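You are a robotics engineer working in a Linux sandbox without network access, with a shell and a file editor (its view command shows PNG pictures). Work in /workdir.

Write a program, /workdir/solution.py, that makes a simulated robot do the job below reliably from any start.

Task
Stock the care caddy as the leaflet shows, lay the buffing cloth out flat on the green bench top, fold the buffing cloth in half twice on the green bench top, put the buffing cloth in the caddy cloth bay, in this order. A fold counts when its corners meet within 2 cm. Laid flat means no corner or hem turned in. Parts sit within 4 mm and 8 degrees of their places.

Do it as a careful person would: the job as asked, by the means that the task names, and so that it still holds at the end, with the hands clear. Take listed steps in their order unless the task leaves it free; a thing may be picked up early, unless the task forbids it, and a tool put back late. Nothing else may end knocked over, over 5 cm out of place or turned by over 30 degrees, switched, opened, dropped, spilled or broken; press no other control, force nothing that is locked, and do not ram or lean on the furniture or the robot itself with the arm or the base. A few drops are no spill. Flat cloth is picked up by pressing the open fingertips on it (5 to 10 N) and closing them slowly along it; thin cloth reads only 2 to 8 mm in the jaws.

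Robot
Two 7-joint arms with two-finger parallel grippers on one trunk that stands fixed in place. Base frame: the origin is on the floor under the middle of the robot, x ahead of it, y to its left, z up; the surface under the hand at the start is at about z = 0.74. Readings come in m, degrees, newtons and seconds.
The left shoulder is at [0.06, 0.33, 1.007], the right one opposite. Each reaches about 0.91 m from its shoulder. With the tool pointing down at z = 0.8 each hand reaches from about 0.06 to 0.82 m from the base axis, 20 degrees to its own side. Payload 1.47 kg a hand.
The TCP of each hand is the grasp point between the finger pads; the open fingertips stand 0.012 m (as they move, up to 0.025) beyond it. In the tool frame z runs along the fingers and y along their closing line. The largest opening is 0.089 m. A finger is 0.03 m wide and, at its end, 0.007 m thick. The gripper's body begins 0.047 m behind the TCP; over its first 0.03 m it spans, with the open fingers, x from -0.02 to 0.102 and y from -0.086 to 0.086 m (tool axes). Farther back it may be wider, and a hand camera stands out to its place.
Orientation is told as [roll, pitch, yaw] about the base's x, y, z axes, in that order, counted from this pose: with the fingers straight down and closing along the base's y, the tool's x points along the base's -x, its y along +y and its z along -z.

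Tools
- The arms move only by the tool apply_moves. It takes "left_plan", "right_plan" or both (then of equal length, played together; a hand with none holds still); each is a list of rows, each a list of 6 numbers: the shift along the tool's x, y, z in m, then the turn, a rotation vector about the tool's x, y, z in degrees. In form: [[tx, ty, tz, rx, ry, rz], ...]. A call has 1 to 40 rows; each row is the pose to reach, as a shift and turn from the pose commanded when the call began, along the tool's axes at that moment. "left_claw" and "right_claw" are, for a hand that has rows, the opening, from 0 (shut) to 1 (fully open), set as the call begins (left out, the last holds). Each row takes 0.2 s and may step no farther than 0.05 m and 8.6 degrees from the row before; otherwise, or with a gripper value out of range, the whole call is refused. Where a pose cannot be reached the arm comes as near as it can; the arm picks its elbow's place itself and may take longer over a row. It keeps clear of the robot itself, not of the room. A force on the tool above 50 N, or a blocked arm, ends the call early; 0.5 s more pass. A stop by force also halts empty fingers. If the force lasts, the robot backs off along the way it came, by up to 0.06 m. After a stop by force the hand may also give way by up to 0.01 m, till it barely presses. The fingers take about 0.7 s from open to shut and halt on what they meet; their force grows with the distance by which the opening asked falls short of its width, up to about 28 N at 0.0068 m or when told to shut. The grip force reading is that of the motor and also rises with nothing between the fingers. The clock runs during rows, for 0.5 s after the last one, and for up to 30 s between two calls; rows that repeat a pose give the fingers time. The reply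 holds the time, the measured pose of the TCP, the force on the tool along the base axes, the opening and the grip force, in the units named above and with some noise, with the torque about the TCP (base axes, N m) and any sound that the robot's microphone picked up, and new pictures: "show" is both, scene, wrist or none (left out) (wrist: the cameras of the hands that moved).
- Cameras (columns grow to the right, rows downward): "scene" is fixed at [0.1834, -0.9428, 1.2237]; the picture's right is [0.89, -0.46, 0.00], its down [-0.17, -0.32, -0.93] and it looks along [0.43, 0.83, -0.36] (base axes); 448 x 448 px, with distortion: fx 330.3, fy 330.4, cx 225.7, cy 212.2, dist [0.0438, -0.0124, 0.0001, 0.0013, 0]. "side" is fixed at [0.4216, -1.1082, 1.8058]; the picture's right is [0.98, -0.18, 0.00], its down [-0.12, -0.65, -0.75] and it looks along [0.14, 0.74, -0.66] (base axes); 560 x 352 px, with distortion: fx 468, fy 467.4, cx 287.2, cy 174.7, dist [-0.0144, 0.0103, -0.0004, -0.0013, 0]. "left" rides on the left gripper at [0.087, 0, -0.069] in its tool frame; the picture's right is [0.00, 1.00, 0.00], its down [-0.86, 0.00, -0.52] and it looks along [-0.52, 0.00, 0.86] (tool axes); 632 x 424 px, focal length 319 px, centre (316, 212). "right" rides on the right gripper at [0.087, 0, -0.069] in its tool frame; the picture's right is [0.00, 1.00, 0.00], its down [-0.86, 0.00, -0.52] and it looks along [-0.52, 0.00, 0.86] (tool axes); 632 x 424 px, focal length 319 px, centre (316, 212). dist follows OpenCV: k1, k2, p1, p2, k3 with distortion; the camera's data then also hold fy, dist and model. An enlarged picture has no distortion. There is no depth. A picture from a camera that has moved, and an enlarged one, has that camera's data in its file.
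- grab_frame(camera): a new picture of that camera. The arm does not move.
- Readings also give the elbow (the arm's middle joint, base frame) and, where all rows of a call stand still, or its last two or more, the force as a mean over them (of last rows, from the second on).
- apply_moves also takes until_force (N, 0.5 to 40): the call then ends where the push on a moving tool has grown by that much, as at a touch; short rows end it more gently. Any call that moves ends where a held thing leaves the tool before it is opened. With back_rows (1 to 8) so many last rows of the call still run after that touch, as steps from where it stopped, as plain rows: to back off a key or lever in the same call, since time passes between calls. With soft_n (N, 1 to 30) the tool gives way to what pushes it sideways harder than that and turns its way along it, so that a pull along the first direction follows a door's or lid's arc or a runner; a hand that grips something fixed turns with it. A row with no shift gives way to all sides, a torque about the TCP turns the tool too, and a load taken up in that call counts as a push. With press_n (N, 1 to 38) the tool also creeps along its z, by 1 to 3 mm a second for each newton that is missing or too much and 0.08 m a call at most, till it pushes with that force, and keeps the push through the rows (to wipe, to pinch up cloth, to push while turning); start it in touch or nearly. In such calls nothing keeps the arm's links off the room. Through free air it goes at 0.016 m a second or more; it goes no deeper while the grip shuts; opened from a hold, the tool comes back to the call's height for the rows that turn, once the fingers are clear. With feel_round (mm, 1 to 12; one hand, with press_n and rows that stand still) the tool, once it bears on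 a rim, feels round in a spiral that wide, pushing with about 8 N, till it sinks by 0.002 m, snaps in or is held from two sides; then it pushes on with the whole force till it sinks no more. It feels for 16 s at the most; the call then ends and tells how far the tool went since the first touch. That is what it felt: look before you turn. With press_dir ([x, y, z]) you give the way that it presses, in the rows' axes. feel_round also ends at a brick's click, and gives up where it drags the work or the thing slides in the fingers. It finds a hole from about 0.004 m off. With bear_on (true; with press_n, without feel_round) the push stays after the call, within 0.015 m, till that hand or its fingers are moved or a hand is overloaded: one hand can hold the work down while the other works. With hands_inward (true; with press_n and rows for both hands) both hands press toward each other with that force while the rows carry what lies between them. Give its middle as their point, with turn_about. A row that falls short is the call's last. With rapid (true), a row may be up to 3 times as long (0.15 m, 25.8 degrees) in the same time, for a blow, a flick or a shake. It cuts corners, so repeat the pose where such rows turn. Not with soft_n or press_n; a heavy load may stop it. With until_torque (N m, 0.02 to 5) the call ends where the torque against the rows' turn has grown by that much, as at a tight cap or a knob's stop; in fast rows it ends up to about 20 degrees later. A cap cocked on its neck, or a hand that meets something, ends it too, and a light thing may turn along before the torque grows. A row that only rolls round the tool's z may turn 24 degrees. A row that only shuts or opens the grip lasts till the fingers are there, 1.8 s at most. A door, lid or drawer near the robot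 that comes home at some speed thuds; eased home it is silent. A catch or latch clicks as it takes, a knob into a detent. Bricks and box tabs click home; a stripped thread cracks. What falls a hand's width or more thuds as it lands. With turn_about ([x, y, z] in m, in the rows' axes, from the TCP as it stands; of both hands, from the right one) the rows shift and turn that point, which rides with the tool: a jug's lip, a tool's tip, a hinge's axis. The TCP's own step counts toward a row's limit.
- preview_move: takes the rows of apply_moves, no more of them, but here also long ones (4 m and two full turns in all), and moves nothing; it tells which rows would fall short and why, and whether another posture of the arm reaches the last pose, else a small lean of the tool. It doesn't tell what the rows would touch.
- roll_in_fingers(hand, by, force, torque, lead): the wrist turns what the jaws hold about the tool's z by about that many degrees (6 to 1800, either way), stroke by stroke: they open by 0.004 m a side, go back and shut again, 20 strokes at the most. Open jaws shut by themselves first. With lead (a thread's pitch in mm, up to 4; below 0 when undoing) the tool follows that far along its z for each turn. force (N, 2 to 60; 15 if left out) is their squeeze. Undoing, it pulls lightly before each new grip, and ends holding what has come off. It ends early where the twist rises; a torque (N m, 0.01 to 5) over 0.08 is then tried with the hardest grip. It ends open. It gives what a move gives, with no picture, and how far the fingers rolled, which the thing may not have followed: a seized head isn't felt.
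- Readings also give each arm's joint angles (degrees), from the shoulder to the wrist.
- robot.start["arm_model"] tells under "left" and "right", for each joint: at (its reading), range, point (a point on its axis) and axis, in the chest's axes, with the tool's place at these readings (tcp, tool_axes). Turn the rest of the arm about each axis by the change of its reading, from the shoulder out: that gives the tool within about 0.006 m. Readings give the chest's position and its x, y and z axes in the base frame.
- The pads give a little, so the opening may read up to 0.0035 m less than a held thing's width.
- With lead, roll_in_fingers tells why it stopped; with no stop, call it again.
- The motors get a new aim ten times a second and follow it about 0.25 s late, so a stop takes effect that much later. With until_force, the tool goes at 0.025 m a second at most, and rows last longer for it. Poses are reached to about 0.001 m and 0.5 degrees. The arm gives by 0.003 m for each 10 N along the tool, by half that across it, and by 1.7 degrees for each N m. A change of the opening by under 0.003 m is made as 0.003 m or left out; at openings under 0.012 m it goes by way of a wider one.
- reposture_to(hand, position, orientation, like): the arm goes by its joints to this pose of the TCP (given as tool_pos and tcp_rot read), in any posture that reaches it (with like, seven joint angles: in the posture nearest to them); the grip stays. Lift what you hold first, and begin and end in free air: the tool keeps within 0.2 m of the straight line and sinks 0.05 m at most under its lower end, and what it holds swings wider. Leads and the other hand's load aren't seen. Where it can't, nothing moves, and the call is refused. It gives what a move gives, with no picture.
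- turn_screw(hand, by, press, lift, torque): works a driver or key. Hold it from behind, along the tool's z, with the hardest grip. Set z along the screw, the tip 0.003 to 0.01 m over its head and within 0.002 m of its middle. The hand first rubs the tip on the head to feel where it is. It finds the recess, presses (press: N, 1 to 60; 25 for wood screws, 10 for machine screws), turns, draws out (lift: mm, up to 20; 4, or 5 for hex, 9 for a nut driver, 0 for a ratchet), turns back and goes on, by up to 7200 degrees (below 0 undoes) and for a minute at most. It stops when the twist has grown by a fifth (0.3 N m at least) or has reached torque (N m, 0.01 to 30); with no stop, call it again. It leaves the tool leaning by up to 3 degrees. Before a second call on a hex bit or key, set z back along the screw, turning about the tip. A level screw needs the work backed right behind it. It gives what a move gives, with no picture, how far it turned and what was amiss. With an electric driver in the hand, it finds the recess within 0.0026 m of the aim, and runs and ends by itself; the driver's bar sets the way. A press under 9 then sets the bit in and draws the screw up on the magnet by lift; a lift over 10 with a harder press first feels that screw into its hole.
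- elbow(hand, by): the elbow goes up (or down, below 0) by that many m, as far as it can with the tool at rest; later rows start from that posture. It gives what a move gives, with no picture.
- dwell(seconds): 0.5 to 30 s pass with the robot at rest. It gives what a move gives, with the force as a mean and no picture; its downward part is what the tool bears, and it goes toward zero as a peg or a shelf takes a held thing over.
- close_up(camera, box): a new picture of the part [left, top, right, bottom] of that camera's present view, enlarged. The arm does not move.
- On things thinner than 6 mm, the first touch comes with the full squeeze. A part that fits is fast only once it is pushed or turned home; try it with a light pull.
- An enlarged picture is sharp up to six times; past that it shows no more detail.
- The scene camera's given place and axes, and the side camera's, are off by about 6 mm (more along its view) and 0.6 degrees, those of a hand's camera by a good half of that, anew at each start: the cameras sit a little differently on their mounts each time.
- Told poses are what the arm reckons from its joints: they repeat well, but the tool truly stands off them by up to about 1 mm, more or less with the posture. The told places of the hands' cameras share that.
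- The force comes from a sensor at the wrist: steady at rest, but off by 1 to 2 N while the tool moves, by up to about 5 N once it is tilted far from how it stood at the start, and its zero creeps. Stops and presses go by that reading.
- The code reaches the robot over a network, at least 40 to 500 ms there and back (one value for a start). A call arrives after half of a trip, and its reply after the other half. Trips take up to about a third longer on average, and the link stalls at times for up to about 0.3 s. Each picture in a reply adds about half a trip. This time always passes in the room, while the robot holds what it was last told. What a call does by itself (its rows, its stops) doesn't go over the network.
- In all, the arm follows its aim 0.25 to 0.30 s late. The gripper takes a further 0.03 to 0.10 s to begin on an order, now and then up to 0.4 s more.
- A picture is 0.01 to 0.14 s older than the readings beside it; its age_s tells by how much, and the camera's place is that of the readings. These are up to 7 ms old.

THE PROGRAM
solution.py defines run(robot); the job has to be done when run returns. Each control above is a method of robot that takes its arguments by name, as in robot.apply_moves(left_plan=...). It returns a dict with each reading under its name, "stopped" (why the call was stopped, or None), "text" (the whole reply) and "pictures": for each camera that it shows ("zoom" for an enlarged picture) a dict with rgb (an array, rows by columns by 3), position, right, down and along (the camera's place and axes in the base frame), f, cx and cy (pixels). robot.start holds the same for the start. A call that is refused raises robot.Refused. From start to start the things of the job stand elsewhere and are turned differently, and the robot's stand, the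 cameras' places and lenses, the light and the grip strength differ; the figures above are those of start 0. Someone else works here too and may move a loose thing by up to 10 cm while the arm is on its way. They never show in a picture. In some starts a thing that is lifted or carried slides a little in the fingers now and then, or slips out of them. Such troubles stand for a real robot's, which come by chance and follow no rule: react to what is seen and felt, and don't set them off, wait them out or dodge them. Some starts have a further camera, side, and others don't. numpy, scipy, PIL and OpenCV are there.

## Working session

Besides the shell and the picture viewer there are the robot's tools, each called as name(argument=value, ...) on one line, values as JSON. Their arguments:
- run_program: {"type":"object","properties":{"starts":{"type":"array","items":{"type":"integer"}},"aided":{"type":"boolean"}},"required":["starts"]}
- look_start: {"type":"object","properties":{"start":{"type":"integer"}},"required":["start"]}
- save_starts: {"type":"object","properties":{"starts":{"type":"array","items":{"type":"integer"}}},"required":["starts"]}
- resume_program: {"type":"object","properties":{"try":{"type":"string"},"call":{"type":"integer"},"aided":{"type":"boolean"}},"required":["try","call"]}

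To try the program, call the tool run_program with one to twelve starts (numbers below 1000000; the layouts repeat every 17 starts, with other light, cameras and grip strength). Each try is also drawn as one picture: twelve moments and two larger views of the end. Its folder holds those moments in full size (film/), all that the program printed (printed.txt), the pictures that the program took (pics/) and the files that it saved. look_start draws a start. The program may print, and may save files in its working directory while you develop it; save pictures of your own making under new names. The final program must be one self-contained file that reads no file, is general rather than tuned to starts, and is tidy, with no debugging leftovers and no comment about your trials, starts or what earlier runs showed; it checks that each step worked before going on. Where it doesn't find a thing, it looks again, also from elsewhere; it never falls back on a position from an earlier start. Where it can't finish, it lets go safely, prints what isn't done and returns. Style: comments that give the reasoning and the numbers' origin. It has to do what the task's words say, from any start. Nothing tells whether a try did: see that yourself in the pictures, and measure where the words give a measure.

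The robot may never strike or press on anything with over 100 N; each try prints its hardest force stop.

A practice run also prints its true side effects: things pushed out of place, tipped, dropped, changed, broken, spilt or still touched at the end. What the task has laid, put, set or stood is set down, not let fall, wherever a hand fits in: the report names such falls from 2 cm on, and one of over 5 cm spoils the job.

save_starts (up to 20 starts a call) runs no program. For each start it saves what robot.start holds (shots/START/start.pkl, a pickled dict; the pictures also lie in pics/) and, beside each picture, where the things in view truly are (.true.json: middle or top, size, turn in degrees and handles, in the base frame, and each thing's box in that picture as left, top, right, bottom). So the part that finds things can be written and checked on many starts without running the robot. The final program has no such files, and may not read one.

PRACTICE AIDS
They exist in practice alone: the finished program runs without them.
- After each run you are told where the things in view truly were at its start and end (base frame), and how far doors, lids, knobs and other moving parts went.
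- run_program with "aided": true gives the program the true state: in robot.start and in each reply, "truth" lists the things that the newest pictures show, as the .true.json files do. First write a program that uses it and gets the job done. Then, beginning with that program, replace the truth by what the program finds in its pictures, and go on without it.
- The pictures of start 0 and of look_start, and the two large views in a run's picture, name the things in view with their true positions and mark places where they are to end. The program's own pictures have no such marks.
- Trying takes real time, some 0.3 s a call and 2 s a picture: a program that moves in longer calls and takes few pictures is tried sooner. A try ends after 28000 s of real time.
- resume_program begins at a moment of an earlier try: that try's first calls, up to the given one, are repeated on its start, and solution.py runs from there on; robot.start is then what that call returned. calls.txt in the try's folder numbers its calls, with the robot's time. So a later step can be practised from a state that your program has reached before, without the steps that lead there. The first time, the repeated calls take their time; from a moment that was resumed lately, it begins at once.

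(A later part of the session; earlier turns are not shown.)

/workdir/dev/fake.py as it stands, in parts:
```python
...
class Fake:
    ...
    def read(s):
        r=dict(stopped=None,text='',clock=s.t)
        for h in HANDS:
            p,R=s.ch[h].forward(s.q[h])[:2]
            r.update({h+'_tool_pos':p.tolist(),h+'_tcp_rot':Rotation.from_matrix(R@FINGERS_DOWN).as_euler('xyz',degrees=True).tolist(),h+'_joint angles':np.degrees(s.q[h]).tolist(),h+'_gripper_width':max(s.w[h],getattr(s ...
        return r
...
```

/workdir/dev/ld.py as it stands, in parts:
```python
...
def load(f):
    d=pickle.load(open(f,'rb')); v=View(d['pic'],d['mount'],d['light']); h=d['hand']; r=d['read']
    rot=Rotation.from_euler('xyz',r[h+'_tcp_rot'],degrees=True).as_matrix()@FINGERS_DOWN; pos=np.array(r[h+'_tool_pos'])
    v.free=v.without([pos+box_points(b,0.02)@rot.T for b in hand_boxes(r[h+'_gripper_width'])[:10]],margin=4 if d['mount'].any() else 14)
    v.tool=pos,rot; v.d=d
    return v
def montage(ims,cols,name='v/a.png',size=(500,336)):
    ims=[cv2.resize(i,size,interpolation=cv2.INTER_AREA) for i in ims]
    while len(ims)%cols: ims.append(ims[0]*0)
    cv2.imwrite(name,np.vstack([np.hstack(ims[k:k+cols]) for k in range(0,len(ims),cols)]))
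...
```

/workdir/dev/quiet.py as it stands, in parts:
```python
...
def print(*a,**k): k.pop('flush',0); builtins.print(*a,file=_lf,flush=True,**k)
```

```bash
cd /workdir && cat dev/d_bench.py
```

```text
# ---------------------------------------------------------------------------
# What is known of the room, and getting about in it
# ---------------------------------------------------------------------------
HOVER = 0.90        # TCP height at which the fingertips clear the tallest bottle by 0.02 m


class Bench:
    """Looks round, keeps track of the things, and takes the hands from place to place."""

    def __init__(self, robot):
        self.rig = Rig(robot)
        self.steps = leaflet_steps()
        self.parts = sum(self.steps, [])
        self.caddy = self.leaflet = self.front = self.heap = None
        self.views = [hand_view(self.rig, hand, robot.start) for hand in HANDS]
        self.map_room()

    # -- the room ---------------------------------------------------------------
    def map_room(self):
        """The bench's edges, the leaflet and the caddy, from the pictures so far."""
        front, left = green_edges(self.views)
        self.front = self.front if front is None else front
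        if left is not None:
            self.rig.wall_y = left - 0.012      # the edge is good to that much
        self.leaflet = Leaflet.find(self.views)
        self.rig.obstacles = [] if self.leaflet is None else Leaflet.blocks(self.leaflet)
        self.caddy = self.caddy or Caddy.find(self.views)

    def get_ready(self):
        """The hands start with joint 7 near its end, where the elbows would swing out. The left elbow has
        to pass the upright to get to its place; with the hand high and well out, that swings it least."""
        rig = self.rig
        rig.play({"left": [(at((0.48, rig.pose("left")[0][1]), 1.07), attitude(150))],
                  "right": [(rig.pose("right")[0], attitude(-120))]})
        for hand in HANDS:
            rig.swing_elbow(hand)

    def look_round(self):
        """Get the arms ready, find the caddy and measure the cameras' mounts on it."""
        rig = self.rig
        self.get_ready()
        if rig.wall_y is None:
            self.views.append(self.look_from("left", [(rig.pose("left")[0], attitude(90))]))
            self.map_room()
        self.park("left")
        for spot in ((0.55, -0.15), (0.55, 0.1), (0.5, -0.4)):
            if self.caddy is None:
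                self.views.append(self.overview("right", spot, 0.42))
                self.map_room()
        if self.caddy is None:
            raise Failed("the caddy is not to be seen")
        self.calibrate()
        self.views.append(self.overview("right", self.caddy.point((-0.10, 0.06), BENCH), 0.42))
        self.map_room()
        for part in self.parts:
            best = 0.0
            for view in self.views[::-1]:
                pose, value = part.find(view, self.mask(view, part), self.floor()) if best < 0.6 else (None, 0)
                if pose is not None and value > best:
                    part.pose, best = pose, value

    def calibrate(self):
        """Pockets leave 1 mm of play and the camera's place is told to 3.5 mm only.
        Seen from three sides, the caddy's edges give both its pose and that error."""
        centre = self.caddy.point((0, -0.08), HOVER + 0.01)
        azimuth = bearing(centre - self.rig.chain["right"].shoulder)
        views = [self.look_from("right", [self.leant("right", centre - back * heading(yaw), attitude(yaw))
                                          for back in (0.0, 0.03, -0.03, 0.06)])
                 for yaw in azimuth + np.array([290, 180, 70])]
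        self.caddy = Caddy.find(views, self.caddy.pose[:2])
        if self.caddy is None:
            raise Failed("the caddy is not to be seen")
        self.caddy.fit(views)
        self.rig.mount["right"] = self.caddy.fit(views, mount=np.zeros(6))
        self.views[HANDS.index("right")].seat(self.rig.mount["right"])
        self.views += views

    # -- getting about ----------------------------------------------------------
    def leant(self, hand, pos, rot):
        """The pose, with the fingers leant outward (or, close by, inward) as
        far as the arm's reach needs; or None."""
        outward = at(pos - self.rig.chain[hand].shoulder, 0)
        for lean in np.radians([0, 10, 20, 30]) * np.sign(np.linalg.norm(outward) - 0.45):
            pose = pos, turn(np.cross(unit(outward), UP), lean) @ rot
            if self.rig.fits(hand, [pose]):
                return pose
        return None

    def travel(self, hand, pose, **options):
        """Go to a pose above the things on the bench; if the straight way is barred,
        by way of a point where the arm and the wrist are in the middle of their ranges."""
        rig, shoulder = self.rig, self.rig.chain[hand].shoulder
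        pos, rot = rig.pose(hand)
        # Toward the middle of its reach an arm always has more room.
        ease = unit(at(pos - shoulder, 0)) * np.sign(0.5 - np.linalg.norm((pos - shoulder)[:2]))
        if pos[2] < HOVER - 0.05:
            rig.insist({hand: [self.leant(hand, at(pos, HOVER), rot) or (at(pos, HOVER), rot)]},
                       {hand: [(at(pos + 0.08 * ease, HOVER), rot)]})

        def via(end, height):
            azimuth = bearing(end[0] - shoulder)
            point = at(shoulder + 0.42 * heading(azimuth), max(end[0][2], height))
            point[1] = min(point[1], (rig.wall_y or 1) - 0.2)
            return point, attitude(azimuth + 180)

        for _ in range(3):
            usual = rig.swing_elbow(hand, tolerance=25 if hand == "right" else 60)
            start = rig.pose(hand)
            paths = [[pose]] + [[via(end, height) for end in ends] + [pose]
                                for height in (0.98, 1.12) for ends in ([pose], [start], [start, pose])]
            path = next((path for path in paths if usual and rig.prepare({hand: path})), None)
            if path is not None or not rig.fits(hand, [pose]):
                break
            # It is boxed in at the edge of its range.
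            print("   BOXED", hand)
            middle = via(start, 1.1)[0], attitude(bearing(-start[1][:, 0]))
            rig.insist({hand: [between(start, middle, 0.5, 0)[:2]]}, {hand: [(start[0] + 0.08 * ease, start[1])]},
                       step=0.015, degrees=4)
        reply = rig.play({hand: path or [pose]}, **options)
        if reply["stopped"] or np.linalg.norm(rig.pose(hand)[0] - pose[0]) > 0.01:
            raise Failed(f"the {hand} hand did not get to {np.round(pose[0], 3)}")

    def park(self, hand):
        """Out of the other hand's way and sight."""
        y = min(0.48, (self.rig.wall_y or 0.45) - 0.11) if hand == "left" else -0.42
        pos = np.array([0.38, y, 1.0])
        if np.linalg.norm(self.rig.pose(hand)[0] - pos) > 0.02:
            self.travel(hand, (pos, attitude(180)), grip=0.03)
            self.rig.swing_elbow(hand, tolerance=30)

    def stand_back(self):
        """Park both hands. Either may be in the other's way at first."""
        for hand in ("right", "left") * 2:
            with contextlib.suppress(Failed, self.rig.robot.Refused):
                self.park(hand)

    def look_from(self, hand, poses):
        """A picture from the first of these poses that the arm can take."""
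        for pose in poses:
            if pose is not None and self.rig.fits(hand, [pose]):
                self.travel(hand, pose, hold=1)
                return hand_view(self.rig, hand)
        raise Failed(f"the {hand} hand cannot get its camera there")

    def overview(self, hand, spot, height, yaws=(180, 150, 210, 120, 240), lean=18):
        """A picture from `height` above the bench, nearly straight down on the spot."""
        poses = []
        for back in (0.0, 0.05, 0.1, 0.15):
            for yaw in yaws:
                rot = attitude(yaw, lean, yaw + 180)
                eye = at(spot, BENCH + height) - (back, 0, 0)
                poses.append((eye - rot @ CAMERA_AT, rot))
        return self.look_from(hand, poses)

    # -- the things -------------------------------------------------------------
    def floor(self, near=None, radius=0.0):
        """Points 4 mm apart where a loose part can be: on the bench, on the caddy or in its bay."""
        points = level_grid(*REACHED, 0.004, BENCH).reshape(-1, 3)
        if near is not None:
            points = points[np.linalg.norm(points[:, :2] - near[:2], axis=1) < radius]
        # The bench goes on 0.02 m in front of its green top.
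        keep = ((points[:, 0] > (self.front or 0) - 0.015) & (points[:, 1] < (self.rig.wall_y or 1))
                & (np.abs(points[:, 1] - self.caddy.pose[1] - 0.1) < 0.5))
        for block in self.rig.obstacles:
            keep &= block.distance(points) > 0.006
        points[:, 2] = self.caddy.height(points)
        return points[keep]

    def mask(self, view, but=None):
        """The picture without the leaflet, and without the parts that stand in front of `but`."""
        def away(part):
            return np.inf if part is None or part.pose is None else np.linalg.norm((part.pose[0] - view.pos)[:2])

        bodies = [block.points() for block in self.rig.obstacles]
        if but is not None and but.shape.main == "grey" and self.front is not None:
            # The room's floor, seen past the bench's front, is grey too.
            bodies.append(level_grid((self.front - 0.62, -1), (self.front, 1), 0.04, BENCH).reshape(-1, 3))
        for part in self.parts:
            if away(part) < away(but):
                bodies += part.shape.bodies(*part.pose)
        return view.without(bodies, margin=2)

    def note_parts(self, view, parts, fallen=False):
        """Update these parts' poses from a picture; gives those that it shows."""
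        shown = []
        for part in parts:
            mask, found = self.mask(view, part), (None, 0)
            if part.pose is not None:
                middle = part.block().centre
                found = part.find(view, mask, self.floor(middle, 0.012), not part.upright())
            if found[0] is None:
                found = max((part.find(view, mask, self.floor(), f) for f in {False, fallen}), key=lambda r: r[1])
            if found[0] is not None:
                part.pose, part.sure, part.askew = *found, False
                shown.append(part)
        return shown

    def hunt(self, part, last=None):
        """Look for a part, standing or fallen, from one place after another."""
        last = last if part.pose is None else part.pose[0]
        part.pose, guesses = None, []
        spots = [self.caddy.point(xy, BENCH) for xy in ((-0.15, -0.08), (-0.1, 0.25), (0.05, -0.15))]
        for yaws in ((180, 150, 210), (100, 120, 80), (270, 250, 290)):
            for spot in ([] if last is None else [last + 0.09 * heading(yaws[0] + 180)]) + spots:
                try:
                    view = self.overview("right", spot, 0.34, yaws, lean=8)
                except Failed:
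                    continue
                self.note_parts(view, [p for p in self.parts if p is not part and not p.seated])
                if self.note_parts(view, [part], fallen=True):
                    return self.look_closer(part)
                guesses += [part.find(view, self.mask(view, part), self.floor(), fallen, 0.12) for fallen in (False, True)]
        # Leaning on something, it fits no stance well; but it shows best in the same place from several sides.
        guesses = [(value, pose, part.shape.block(*pose).centre) for pose, value in guesses if pose is not None]
        support = [value + sum(v for v, _, other in guesses if np.linalg.norm((other - centre)[:2]) < 0.025) for value, _, centre in guesses]
        if max(support, default=0) < 0.9:
            raise Failed(f"the {part.name} is not to be seen")
        part.pose, part.askew = guesses[np.argmax(support)][1], True

    def look_closer(self, part):
        """From above, a part that stands may look much like one that lies, and one on the caddy like one
        beside it. A close picture from another side settles that."""
        middle = part.block().centre
        with contextlib.suppress(Failed):
            view = self.look_from("right", [self.leant("right", at(middle, HOVER + 0.015), attitude(yaw)) for yaw in (230, 130, 180)])
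            pose, _ = max((part.find(view, self.mask(view, part), self.floor(middle, 0.05), fallen) for fallen in (False, True)),
                          key=lambda found: found[1])
            part.pose = part.pose if pose is None else pose

    def top(self, but):
        """The height of the highest thing other than that part."""
        return max([Caddy.TOP] + [part.levels()[1] for part in self.parts if part is not but and part.pose is not None])

    def clearance(self, points, poses, but=None):
        """The least distance of these points, taken to each of the poses, from the
        other things. The caddy and the bench count 0.01 m more: nothing there tips over."""
        points = np.vstack([pos + points @ rot.T for pos, rot in poses])
        blocks = self.rig.obstacles + [p.block() for p in self.parts if p is not but and p.pose is not None]
        firm = min(self.caddy.distance(points).min(), points[:, 2].min() - BENCH)
        return min([block.distance(points).min() for block in blocks] + [firm + 0.01 * (firm > 0.001)])

    def free_spots(self, part):
        """A few places on the green top, near the part, that are well clear of everything else."""
        points = level_grid((self.front + 0.05, self.caddy.pose[1] - 0.2),
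                            (self.caddy.pose[0] + 0.05, self.caddy.pose[1] + 0.35), 0.02, BENCH).reshape(-1, 3)
        blocks = self.rig.obstacles + [p.block() for p in self.parts if p is not part and p.pose is not None]
        room = np.min([block.distance(points) for block in blocks + [self.caddy]], 0)
        merit = np.minimum(room, 0.07) - 0.1 * np.linalg.norm(points - part.pose[0], axis=1)
        spots = []
        for point in points[np.argsort(-merit)]:
            if len(spots) < 4 and all(np.linalg.norm(point - spot) > 0.05 for spot in spots):
                spots.append(point)
        return spots

    def recheck_caddy(self, view):
        """Fit the caddy's pose afresh to a close picture. False, with the caddy
        found anew, if it is not where it was."""
        filled, mask = [p.key for p in self.parts if p.seated], self.mask(view)
        fresh = Caddy(self.caddy.pose)
        fresh.fit([view], [mask], filled)
        if fresh.misfit > 0.6:
            fresh = Caddy.find([view], self.caddy.pose[:2]) or fresh
            fresh.fit([view], [mask], filled)
        moved = np.linalg.norm((fresh.pose - self.caddy.pose) * (1, 1, 0.1))
        self.misfit = fresh.misfit
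        if fresh.misfit < 0.6:
            self.caddy = fresh
            for part in self.parts:
                part.pose = part.seat(fresh) if part.seated else part.pose
        return moved < 0.004 or fresh.misfit > 0.6

    def check_caddy(self):
        """Look whether someone has moved the caddy; if so, look again where it is now."""
        self.park("left")
        for _ in range(3):
            if self.recheck_caddy(self.overview("right", self.caddy.point((0, 0), BENCH), 0.38)):
                return

    def shows_seated(self, view, part):
        """Whether the part's edges above the rim are where they are when it stands in its pocket."""
        seat, mask = part.seat(self.caddy), self.mask(view, part)
        pose, agreed = part.refine(view, mask, seat, 0.004, part.depth + 0.001)
        likeness = part.shape.likeness(view, pose[0][None], pose[1], mask, part.depth + 0.001)[0]
        print('     seat',part.key,(pose[0]-seat[0])*1e3,round(agreed,2),round(likeness,2))
        return agreed > 0.4 and likeness > 0.2 and np.linalg.norm(pose[0] - seat[0]) < 0.0025
```

```bash
cd /workdir && cat dev/story.py; ls runs/117_start103 | head; ls runs/117_start103/pics | sed -n '1,400p' | tr '\n' ' ' | cut -c1-900; echo; grep -n -B3 -A2 "did not get" runs/117_start107/log.txt | cut -c1-260 | head -30; grep -n -B2 -A1 "no clear way for the right" runs/117_start103/log.txt | cut -c1-200
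```

```text
# story.py RUN_startS [from [to]]: top views and side snapshots in order
exec(open('/workdir/dev/ld.py').read())
import os
ims=[]; N=int(os.environ.get('N',330))
for spec in sys.argv[1:]:
    run,*r=spec.split(':'); lo=int(r[0]) if r and r[0] else 0; hi=int(r[1]) if len(r)>1 else 9999
    run=run.replace('/','_start')
    fs=sorted(glob.glob(f'runs/{run}/p*[rl].pkl')+([] if os.environ.get('TOP') else glob.glob(f'runs/{run}/x*.pkl')),key=lambda f:int(os.path.basename(f)[1:4]))
    for f in fs:
        b=os.path.basename(f); n=int(b[1:4])
        if not lo<=n<=hi: continue
        if b[0]=='x':
            im=pickle.load(open(f,'rb'))['pic']['rgb'][:,:,::-1]; h,w=im.shape[:2]; im=np.ascontiguousarray(im[:,max(w-h,0)//2:max(w-h,0)//2+h])
        else:
            d=pickle.load(open(f,'rb'))
            if d['who'] not in ('look','enlarged') or d['pic']['f']<345: continue
            v=load(f); o=outline_of(v)
            if o is None: continue
            im=draw_outline(v,o,d['truth'].get('buffing cloth',{}).get('own_corners'),size=N,span=max(0.25,np.ptp(o.points,axis=0).max()+0.07))
        im=cv2.resize(im,(N,N),interpolation=cv2.INTER_AREA); cv2.putText(im,run.split('start')[1]+' '+b[1:-4],(4,16),0,0.5,(255,255,255),2); ims.append(im)
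montage(ims,min(1980//N,len(ims)),size=(N,N)); print(len(ims))
calls.txt
film
film.png
log.txt
p000l.pkl
p000r.pkl
p006r.pkl
p008r.pkl
p010r.pkl
p013r.pkl
000_left.json 000_left.png 000_right.json 000_right.png 000_scene.json 000_scene.png 000_side.json 000_side.png 008_right.json 008_right.png 010_right.json 010_right.png 013_right.json 013_right.png 017_right.json 017_right.png 019_right.json 019_right.png 023_right.json 023_right.png 025_right.json 025_right.png 029_right.json 029_right.png 035_right.json 035_right.png 037_right.json 037_right.png 041_right.json 041_right.png 043_right.json 043_right.png 047_right.json 047_right.png 053_right.json 053_right.png 055_right.json 055_right.png 059_right.json 059_right.png 061_right.json 061_right.png 065_right.json 065_right.png 071_right.json 071_right.png 074_right.json 074_right.png 077_right.json 077_right.png 080_right.json 080_right.png 083_right.json 083_right.png 089_right.json 089_right.png 092_right.json 092_right.png 095_right.json 095_right.png 100_right.json 100_right.png 104_r

98-#381 t=697 laid r[573, 89, 758] yaw90 ln10 sw6 F[-0.5, 1.4, 0.4] w2.9
99-   ARMS 0.056 [[46.0, 42.0, -58.0, 114.0, 57.0, 58.0, -133.0], [47.0, 11.0, 4.0, 81.0, -8.0, 70.0, 39.0]]
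100-   ! 386 stopped in row 15 (left hand): the arm was blocked (arm near the other arm); the commanded pose is now the measured one
101:With the cloth: the right hand did not get to [0.4 0.1 1.2].
102-#396 t=724 LOOK folds=None open=0.43 whole=True bay=0 neat=0 sides [253, 360, 190, 191] stray 65 mid [537, 220] truth [[396, 219, 749], [652, 134, 741], [607, 157, 758], [564, 376, 741]] 0.43 0.79 apart 
103-#396 t=724 chose [395, 218, 742] [580, 63, 742] [905, 3] [0, 1, 338]
--
106-#409 t=767 laid r[573, 78, 756] yaw270 ln0 sw-0 F[-0.2, 1.1, 0.7] w3.9
107-   ARMS 0.057 [[44.0, 36.0, -49.0, 116.0, 39.0, 46.0, 61.0], [57.0, 10.0, -7.0, 81.0, -7.0, 70.0, 22.0]]
108-   ! 414 stopped in row 10 (left hand): the arm was blocked (arm near the other arm); the commanded pose is now the measured one
109:With the cloth: the right hand did not get to [0.4 0.1 1.2].
110-#426 t=797 LOOK folds=None open=0.50 whole=True bay=0 neat=0 sides [253, 315, 89, 291] stray 43 mid [549, 200] truth [[549, 372, 743], [534, 90, 750], [612, 54, 769], [405, 212, 741]] 0.5 0.773 apart 
111-#426 t=797 chose [405, 211, 742] [618, 44, 742] [987, 4] [0, 1, 338]
95-   WHY ['right'] [array([626.,  95., 885.])] [array([ 123.,   43., -139.,  138.,   27.,   78.,  -30.]), array([41., 54., -7., 46.,  5., 79., 81.])] None
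96-   WHY ['right'] [array([626.,  95., 885.])] [array([ 123.,   43., -139.,  138.,   27.,   78.,  -30.]), array([ 22.,  51.,  25.,  57., -19.,  77.,  94.])] None
97:With the cloth: there is no clear way for the right arm.
98-#401 t=720 LOOK folds=None open=1.00 whole=False bay=0 neat=0 sides [298, 289, 295, 295] stray 11 mid [611, 172] truth [[486, 339, 747], [443, 51, 745], [729, 8, 743], [770, 289, 754]] 0.97 0.755 a
--
152-   WHY ['right'] [array([654.,  79., 887.])] [array([ 122.,   44., -138.,  138.,   28.,   79.,  -31.]), array([ 36.,  59.,   1.,  35.,  -3.,  83., -11.])] None
153-   WHY ['right'] [array([654.,  79., 887.])] [array([ 122.,   44., -138.,  138.,   28.,   79.,  -31.]), array([ 22.,  52.,  23.,  55., -20.,  76.,  -6.])] None
154:With the cloth: there is no clear way for the right arm.
155-#634 t=1178 LOOK folds=None open=0.77 whole=True bay=0 neat=0 sides [255, 264, 245, 272] stray 15 mid [591, 143] truth [[475, 29, 743], [682, 17, 742], [668, 285, 747], [477, 251, 753]] 0.75 0.766
--
174-   WHY ['right'] [array([547., 184., 885.])] [array([ 121.,   44., -138.,  138.,   28.,   79.,  -32.]), array([48., 54., -3., 44.,  2., 80., 92.])] None
175-   WHY ['right'] [array([485., -43., 927.])] [array([ 121.,   44., -138.,  138.,   28.,   79.,  -32.]), array([ -4.,   7.,  36., 116.,  -4.,  60.,  65.])] (np.float64(-0.01), np.float64(0.232))
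176:With the cloth: there is no clear way for the right arm.
177-#747 t=1379 LOOK folds=None open=0.84 whole=False bay=0 neat=0 sides [265, 288, 257, 271] stray 23 mid [625, 158] truth [[746, 37, 741], [486, 52, 741], [516, 312, 742], [776, 240, 746]] 0.83 0.76
```

```bash
cd /workdir && cat dev/dbg.py dev/ld.py | cut -c1-260; sed -n 84,100p runs/117_start103/log.txt | cut -c1-330; grep -n "^ *38[0-9]\b" runs/117_start107/calls.txt | cut -c1-200; grep -h "stopped in\|With the cloth" runs/117_*/log.txt | sed 's/^ *! [0-9]* //; s/row [0-9]*//' | cut -c1-90 | sort | uniq -c | sort -rn
```

```text
# ======================= DEBUG =======================
import time,pickle,traceback
np.set_printoptions(precision=1,suppress=True,linewidth=170)
_Rig=Rig
class Rig(_Rig):
    def __init__(s,robot):
        super().__init__(robot); s.truth={}; s.t0=time.time(); s.n=0; s.note(robot.start); s.tag=''; s.log=[]
    def note(s,r):
        for t in r.get('truth') or []: s.truth[t['name']]=t
    def call(s,name,**a):
        if name=='reposture_to' and np.abs(np.radians(a['like'])-s.joints()[a['hand']]).max()>1: print('   WIDE',s.n+1,a['hand'],np.degrees(s.joints()[a['hand']]).round(),np.round(a['like']),a['position'])
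        try: r=super().call(name,**a)
        except s.robot.Refused as e: print('   REFUSED',name,e,a.get('hand'),a.get('like'),np.degrees(s.joints()[a.get('hand','left')])); raise
        s.note(r); s.n+=1
        if 'other arm' in r['text']: print('   ARMS',round(s.room(s.joints(),[]),3),[np.degrees(q).round().tolist() for q in s.joints().values()])
        for l in r['text'].split('\n'):
            if not l.startswith(('left_','right_','clock','chest','stops so far','taken','left joints allow','right joints allow')) and 'times; it has' not in l and 'as much as was asked' not in l and l.strip(): s.log.append(f'{s.n} {l}'); QUIET and any(q in l
        return r
    def say(s,tag,h):
        r=s.now
        print(f"#{s.n} {tag} t={r['clock']} rt={time.time()-s.t0:.0f} {h[0]} p={r[h+'_tool_pos']} F={r[h+'_wrist_force']} w={r[h+'_gripper_width']} g={r[h+'_finger_force']} sw={np.degrees(Chain.swivel(s.chain[h].forward(s.joints()[h])[2])):.0f}",flush=True)
    def cloth(s):
        t=s.truth['buffing cloth']; print('  cloth',t['own_corners'],t['lies_open'],t['top_z']); return np.array(t['own_corners'])
    def play(s,paths,**k):
        try: return super().play(paths,**k)
        except Failed:
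            J=s.joints(); rows=s.rows({h:s.pose(h) for h in paths},paths,0.04,10.)
            for ps in zip(*rows.values()):
                J2=dict(J,**{h:s.chain[h].solve(J[h],*p) for h,p in zip(rows,ps)}); bad=any(q is None for q in J2.values())
                if bad or s.slack(J2,rows)<0 or s.room(J2,rows)<0.008:
                    print('   WHY',list(rows),[(p[0]*1000).round() for p in ps],[np.degrees(q).round() for q in J.values()],None if bad else (round(s.slack(J2,rows),2),round(s.room(J2,rows),3))); break
                J=J2
            raise
QUIET=['head pan','hardest press']
_hand_view=hand_view
def hand_view(rig,hand,reply=None):
    reply=reply or rig.call('grab_frame',camera=hand)
    v=_hand_view(rig,hand,reply); v.n=rig.n
    import sys
    pickle.dump(dict(pic=reply['pictures'].get('zoom') or reply['pictures'][hand],hand=hand,mount=rig.mount[hand],light=v.light,read={k:x for k,x in rig.now.items() if k not in('pictures','text')},truth=dict(rig.truth),who=sys._getframe(1).f_code.co_name),open
    return v
import sys,pickle,glob,json,time
exec(''.join(open(f'/workdir/dev/{n}.py').read() for n in ('a_motion','b_view','c_find')))
np.set_printoptions(precision=2,suppress=True,linewidth=170)
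class FakeRobot: pass
def shot(s):
    d=pickle.load(open(f'/workdir/shots/{s}/start.pkl','rb')); T={}
    for f in glob.glob(f'/workdir/shots/{s}/pics/*.true.json'):
        for t in json.load(open(f))['things']: T[t['name']]=t
    r=FakeRobot(); r.start=d; g=Rig(r)
    return g,[hand_view(g,h,d) for h in HANDS],T
def load(f):
    d=pickle.load(open(f,'rb')); v=View(d['pic'],d['mount'],d['light']); h=d['hand']; r=d['read']
    rot=Rotation.from_euler('xyz',r[h+'_tcp_rot'],degrees=True).as_matrix()@FINGERS_DOWN; pos=np.array(r[h+'_tool_pos'])
    v.free=v.without([pos+box_points(b,0.02)@rot.T for b in hand_boxes(r[h+'_gripper_width'])[:10]],margin=4 if d['mount'].any() else 14)
    v.tool=pos,rot; v.d=d
    return v
def montage(ims,cols,name='v/a.png',size=(500,336)):
    ims=[cv2.resize(i,size,interpolation=cv2.INTER_AREA) for i in ims]
    while len(ims)%cols: ims.append(ims[0]*0)
    cv2.imwrite(name,np.vstack([np.hstack(ims[k:k+cols]) for k in range(0,len(ims),cols)]))
exec(open('/workdir/dev/f_cloth.py').read())
def outline_of(v,z=BENCH+0.002):
    m=v.free.copy(); T=v.d['truth'].get('care caddy')
    cube=np.indices((2,2,2)).reshape(3,-1).T*2-1
    wood=v.without([np.array(T['centre'])+cube*[0.1,0.166,0.017]],base=np.ones_like(m))==0 if T else m<-1
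    p=Outline.paint(v,m,wood); return None if p is None else Outline(v,p,m,z)
def draw_outline(v,o,truth=None,size=500,span=0.42,c=None,marks=()):
    c=o.middle if c is None else c; k=size/span
    G=np.stack(np.meshgrid(c[0]+(size/2-np.arange(size))/k,c[1]+(size/2-np.arange(size))/k,indexing='ij'),-1); G=np.dstack([G,np.full((size,size),c[2])])
    im=np.ascontiguousarray(v.sample(v.rgb,v.project(G))[:,:,::-1]); P=lambda p:(int(round(size/2-(p[1]-c[1])*k)),int(round(size/2-(p[0]-c[0])*k)))
    if o is not None:
        for p in o.points[::4]: cv2.circle(im,P(p),0,(255,255,255),-1)
        for t in o.tips():
            cv2.line(im,P(t.point),P(t.point-0.012*t.inward),(0,0,255),1); cv2.putText(im,'%.2f'%t.merit if t.merit>0.02 else '',P(t.point-0.022*t.inward+(0,0.012,0)),0,0.42,(0,255,255),1)
    for i,p in enumerate(truth if truth is not None else []):
        q=v.onto(v.project(np.array(p)),c[2]); cv2.circle(im,P(q),5,(255,0,0),1); cv2.putText(im,str(i),(P(q)[0]+5,P(q)[1]+14),0,0.45,(255,0,0),1)
    for p in marks: cv2.drawMarker(im,P(p),(255,0,255),cv2.MARKER_CROSS,10,2)
    return im
#326 t=582 stretched l[423, 297, 1014] yaw270 ln0 sw-40 F[-0.8, -1.6, -0.1] w2.3 r[423, 29, 1012] yaw270 ln1 sw-1 F[0.7, 1.2, -1.1] w2.9
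#328 t=588 laid l[674, 294, 757] yaw270 ln0 sw-40 F[-0.4, -0.5, 0.2] w2.3 r[673, 28, 757] yaw270 ln0 sw-3 F[0.8, -0.1, -1.0] w2.9
#338 t=605 LOOK folds=None open=0.87 whole=True bay=0 neat=0 sides [295, 261, 296, 247] stray 6 mid [576, 169] truth [[459, 327, 747], [436, 37, 745], [673, 14, 745], [663, 300, 743]] 0.85 0.754 apart 
#338 t=605 wipe [638, 267, -1] [648, 46, 1]
   ! 349 right hand out of reach, approached as far as the arm can: row 1 (row 1: the arm is stretched; short by 0.003 m and 0.0 degrees)
#358 t=639 LOOK folds=None open=0.94 whole=True bay=0 neat=0 sides [298, 279, 294, 262] stray 27 mid [600, 173] truth [[480, 335, 747], [444, 46, 745], [732, 16, 751], [755, 280, 762]] 0.92 0.762 apart 
#361 t=651 wipe [711, 266, 12]
#381 t=684 LOOK folds=None open=1.00 whole=False bay=0 neat=0 sides [297, 288, 296, 295] stray 11 mid [612, 173] truth [[486, 338, 747], [445, 50, 745], [730, 10, 743], [770, 292, 754]] 0.98 0.755 apart 
#381 t=684 wipe [588, 48, -1]
#395 t=704 LOOK folds=None open=1.00 whole=False bay=0 neat=0 sides [298, 288, 295, 295] stray 11 mid [610, 173] truth [[486, 339, 747], [443, 51, 745], [729, 8, 743], [770, 289, 754]] 0.97 0.755 apart 
#395 t=704 wipe [626, 95, -144]
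   WHY ['right'] [array([626.,  95., 885.])] [array([ 123.,   43., -139.,  138.,   27.,   78.,  -30.]), array([41., 54., -7., 46.,  5., 79., 81.])] None
   WHY ['right'] [array([626.,  95., 885.])] [array([ 123.,   43., -139.,  138.,   27.,   78.,  -30.]), array([ 22.,  51.,  25.,  57., -19.,  77.,  94.])] None
With the cloth: there is no clear way for the right arm.
#401 t=720 LOOK folds=None open=1.00 whole=False bay=0 neat=0 sides [298, 289, 295, 295] stray 11 mid [611, 172] truth [[486, 339, 747], [443, 51, 745], [729, 8, 743], [770, 289, 754]] 0.97 0.755 apart 
#401 t=720 chose [488, 342, 742] [442, 51, 742] [968, 948] [0, 1, 338]
#408 t=738 shut r[479, 61, 742] yaw258 ln0 sw-3 F[0.6, 0.7, 5.6] w3.2 l[521, 323, 742] yaw261 ln0 sw-31 F[-1.2, 0.6, 6.6] w10.8
380:380 695.7 s apply_moves
381:381 696.6 s apply_moves
382:382 698.0 s apply_moves
383:383 700.4 s apply_moves
384:384 701.6 s apply_moves
385:385 702.8 s apply_moves
386:386 706.3 s apply_moves
387:387 707.7 s apply_moves
388:388 708.9 s apply_moves
389:389 712.4 s apply_moves
      9 stopped in  (right hand): the held thing left the tool; the commanded pose is now the meas
      8 With the cloth: there is no clear way for the right arm.
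      3 stopped in  (left hand): the arm was blocked (arm near the other arm); the commanded pose 
      2 With the cloth: the right hand did not get to [0.4 0.1 1.2].
      2 With the cloth: the arms have no clear way with the cloth.
      1 stopped in  (left hand): the held thing left the tool; the commanded pose is now the measu
      1 With the cloth: there is no clear way for the left arm.
      1 With the cloth: there is no clear way for the left and right arm.
      1 With the cloth: the right hand did not get to [0.5 0.2 0.9].
      1 With the cloth: the right hand did not get to [0.5 0.1 0.9].
      1 With the cloth: the right hand did not get to [0.4 0.2 1.2].
      1 With the cloth: no hand can get its camera over the cloth.
```

```bash
cd /workdir && python3 - <<'E'
exec(open('/workdir/dev/ld.py').read())
ims=[]
for run,ns in (('117_start103',(378,379,380,381,279,280)),('117_start114',(450,451,452,526,527,528))):
    for n in ns:
        for f in glob.glob(f'runs/{run}/p{n:03d}?.pkl'):
            v=load(f); im=np.ascontiguousarray(v.rgb[:,:,::-1]); cv2.putText(im,f[-9:]+str(np.round(v.pos,2)),(4,20),0,0.6,(255,255,255),2); ims.append(im)
montage(ims,4,size=(480,322)); print(len(ims))
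E
```

```text
8
```

View /workdir/v/a.png

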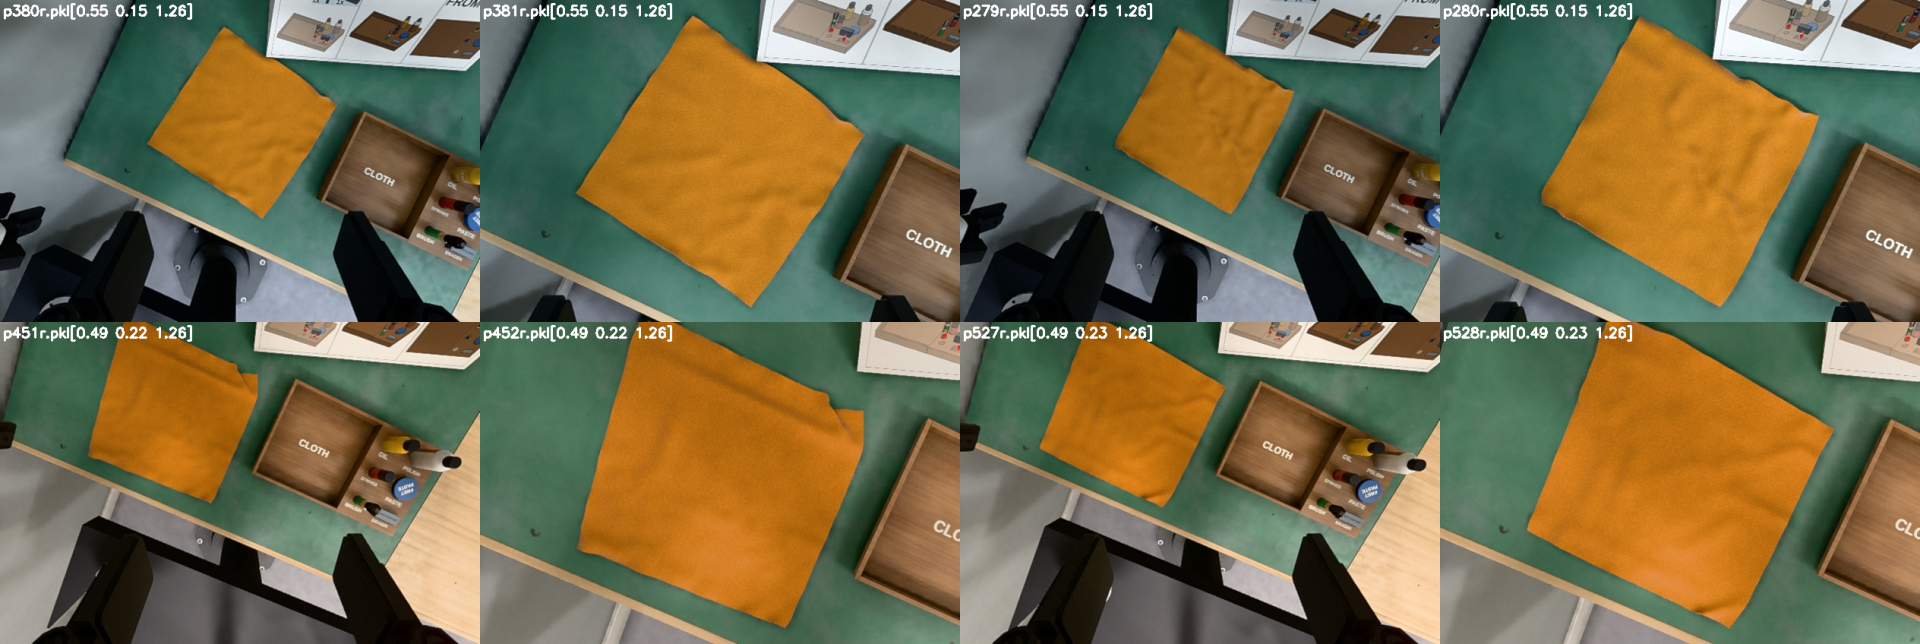

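```bash
cd /workdir && for s in 104 109 113 115 117; do grep -h -B4 "folds=1" runs/117_start$s/log.txt | grep -v "^--" | grep " shut \| laid \|folds=1" | cut -c1-250 | sed "s/^/$s /"; done | head -50; cat dev/specs.sh
```

```text
104 #306 t=588 shut l[528, 286, 742] yaw276 ln0 sw-43 F[-0.9, 0.3, 6.5] w2.9 r[556, 29, 742] yaw276 ln0 sw-3 F[0.4, 0.6, 7.2] w2.9
104 #308 t=596 laid l[507, 296, 756] yaw270 ln0 sw-39 F[-0.2, -0.4, 0.5] w2.9 r[507, 35, 756] yaw270 ln0 sw-4 F[0.2, 0.6, 0.9] w2.9
104 #318 t=612 LOOK folds=1 open=0.51 whole=True bay=0 neat=1 sides [149, 298, 148, 300] stray 4 mid [459, 166] truth [[385, 308, 744], [385, 309, 742], [389, 13, 741], [394, 24, 759]] 0.5 0.759 apart 22
104 #482 t=951 shut l[525, 292, 742] yaw268 ln0 sw-31 F[-0.8, -1.2, 8.1] w2.9 r[516, 34, 742] yaw268 ln0 sw0 F[-0.2, 0.4, 6.9] w5.3
104 #485 t=958 laid l[507, 295, 756] yaw270 ln1 sw-27 F[0.2, -0.6, 0.1] w2.9 r[509, 35, 756] yaw270 ln0 sw-1 F[-0.1, 0.5, 0.1] w0.0
104 #497 t=977 LOOK folds=1 open=0.47 whole=True bay=0 neat=0 sides [195, 212, 215, 268] stray 34 mid [446, 229] truth [[451, 393, 742], [559, 185, 752], [382, 85, 747], [422, 325, 744]] 0.47 0.776 apart 203
104 #511 t=1000 LOOK folds=1 open=0.48 whole=True bay=0 neat=0 sides [238, 179, 205, 272] stray 36 mid [421, 211] truth [[448, 376, 742], [531, 155, 754], [348, 75, 748], [410, 312, 744]] 0.47 0.768 apart 200
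104 #520 t=1017 LOOK folds=1 open=0.47 whole=True bay=0 neat=0 sides [238, 178, 204, 273] stray 36 mid [421, 211] truth [[448, 376, 742], [531, 155, 754], [348, 75, 748], [410, 312, 744]] 0.47 0.768 apart 200
104 #635 t=1251 shut l[516, 295, 742] yaw271 ln0 sw-39 F[-1.6, -0.6, 8.5] w2.4 r[518, 36, 742] yaw270 ln0 sw0 F[0.9, 1.1, 6.1] w2.4
104 #637 t=1258 laid l[508, 295, 756] yaw270 ln0 sw-38 F[0.0, -0.8, 0.0] w2.4 r[508, 35, 756] yaw270 ln0 sw-1 F[0.1, 0.5, -0.2] w2.4
104 #647 t=1274 LOOK folds=1 open=0.51 whole=True bay=0 neat=1 sides [149, 296, 150, 299] stray 4 mid [459, 164] truth [[388, 14, 745], [392, 15, 744], [387, 310, 744], [390, 305, 745]] 0.5 0.753 apart 6
109 #456 t=910 shut l[466, 392, 742] yaw268 ln0 sw-43 F[0.4, -0.1, 7.0] w2.6 r[460, 135, 742] yaw268 ln0 sw-1 F[0.8, -0.4, 6.8] w2.6
109 #458 t=917 laid l[457, 392, 757] yaw270 ln0 sw-37 F[0.2, -0.3, 0.5] w2.6 r[458, 134, 756] yaw270 ln0 sw-3 F[-0.1, 0.3, 1.7] w2.6
109 #468 t=932 LOOK folds=1 open=0.50 whole=True bay=0 neat=1 sides [302, 147, 293, 146] stray 12 mid [419, 268] truth [[338, 141, 743], [384, 427, 741], [359, 416, 741], [337, 124, 744]] 0.51 0.757 apart 27
113 #477 t=823 shut l[574, 393, 743] yaw270 ln0 sw-42 F[1.6, -1.2, 7.8] w2.7 r[571, 136, 741] yaw269 ln1 sw-1 F[-0.9, 0.6, 7.5] w2.7
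113 #479 t=830 laid l[557, 394, 756] yaw270 ln0 sw-39 F[0.6, -0.6, -0.3] w2.7 r[558, 135, 757] yaw270 ln0 sw-2 F[0.0, 0.2, 0.5] w2.7
113 #489 t=846 LOOK folds=1 open=0.52 whole=True bay=0 neat=0 sides [146, 310, 156, 295] stray 19 mid [501, 260] truth [[458, 103, 741], [430, 396, 742], [435, 409, 742], [430, 118, 750]] 0.52 0.755 apart 33
113 #503 t=866 LOOK folds=1 open=0.52 whole=True bay=0 neat=0 sides [309, 156, 295, 145] stray 19 mid [501, 265] truth [[454, 109, 741], [431, 402, 742], [435, 416, 741], [427, 125, 750]] 0.52 0.755 apart 33
113 #518 t=885 LOOK folds=1 open=0.52 whole=True bay=0 neat=0 sides [310, 156, 294, 145] stray 19 mid [497, 265] truth [[452, 109, 741], [428, 402, 742], [432, 416, 741], [423, 124, 748]] 0.53 0.755 apart 33
113 #717 t=1269 shut l[582, 388, 743] yaw271 ln0 sw-40 F[1.7, -1.0, 7.2] w3.1 r[589, 130, 742] yaw272 ln1 sw-1 F[-0.4, 1.5, 7.1] w6.2
113 #719 t=1277 laid l[557, 397, 755] yaw270 ln0 sw-35 F[1.4, -0.7, -0.6] w2.7 r[558, 135, 756] yaw270 ln0 sw-3 F[-0.1, 0.7, 0.9] w2.3
113 #730 t=1293 LOOK folds=1 open=0.52 whole=True bay=0 neat=0 sides [146, 310, 152, 295] stray 18 mid [503, 264] truth [[456, 107, 742], [436, 399, 742], [433, 414, 742], [436, 121, 754]] 0.53 0.755 apart 27
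113 #748 t=1317 LOOK folds=1 open=0.52 whole=True bay=0 neat=0 sides [148, 311, 150, 296] stray 16 mid [503, 265] truth [[457, 107, 743], [430, 401, 742], [433, 416, 742], [436, 121, 753]] 0.53 0.755 apart 27
113 #756 t=1335 LOOK folds=1 open=0.52 whole=True bay=0 neat=0 sides [148, 311, 150, 296] stray 16 mid [503, 265] truth [[457, 107, 743], [430, 401, 742], [433, 416, 742], [436, 121, 753]] 0.53 0.755 apart 27
115 #321 t=605 shut l[597, 397, 742] yaw273 ln0 sw-41 F[0.3, 1.2, 5.7] w2.8 r[610, 152, 745] yaw273 ln10 sw-5 F[-0.1, -0.1, 8.2] w2.8
115 #323 t=612 laid l[563, 392, 756] yaw270 ln0 sw-35 F[-0.2, -3.5, -0.1] w2.8 r[562, 135, 755] yaw270 ln0 sw-3 F[0.3, 3.7, 0.3] w2.8
115 #334 t=629 LOOK folds=1 open=0.51 whole=True bay=0 neat=1 sides [296, 147, 296, 149] stray 5 mid [512, 256] truth [[437, 109, 743], [439, 402, 741], [444, 407, 741], [440, 112, 741]] 0.52 0.75 apart 7
115 #475 t=917 shut l[575, 392, 742] yaw269 ln0 sw-39 F[-0.7, -0.3, 7.1] w2.8 r[570, 133, 743] yaw268 ln0 sw-1 F[0.4, 0.3, 6.4] w5.6
115 #477 t=924 laid l[563, 394, 756] yaw270 ln1 sw-36 F[0.1, -0.3, 0.1] w2.8 r[562, 134, 756] yaw270 ln0 sw-3 F[0.2, 0.5, 0.4] w2.5
115 #488 t=942 LOOK folds=1 open=0.51 whole=True bay=0 neat=1 sides [148, 297, 148, 298] stray 7 mid [513, 264] truth [[440, 410, 743], [444, 124, 759], [448, 117, 741], [441, 410, 741]] 0.53 0.759 apart 20
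117 #292 t=585 shut l[479, 350, 742] yaw268 ln0 sw-42 F[-1.1, -0.2, 8.2] w2.9 r[467, 90, 744] yaw268 ln1 sw1 F[0.6, 0.5, 7.0] w3.2
117 #294 t=593 laid l[428, 347, 756] yaw270 ln0 sw-38 F[-0.6, 0.3, -0.3] w2.9 r[429, 84, 756] yaw270 ln0 sw-1 F[0.5, 0.3, 0.4] w2.9
117 #304 t=608 LOOK folds=1 open=0.51 whole=True bay=0 neat=1 sides [149, 302, 145, 297] stray 7 mid [382, 214] truth [[315, 58, 741], [313, 70, 756], [306, 356, 744], [305, 355, 741]] 0.51 0.756 apart 19
#!/bin/bash
# specs.sh RUN regex
for d in $(ls -d /workdir/runs/$1_start* | sort -V); do grep LOOK $d/log.txt | grep -E "$2" | awk -v s=${d##*start} -v r=$1 '{n=substr($1,2); printf "%s/%s:%d:%d ", r,s,n-1,n}'; done
```

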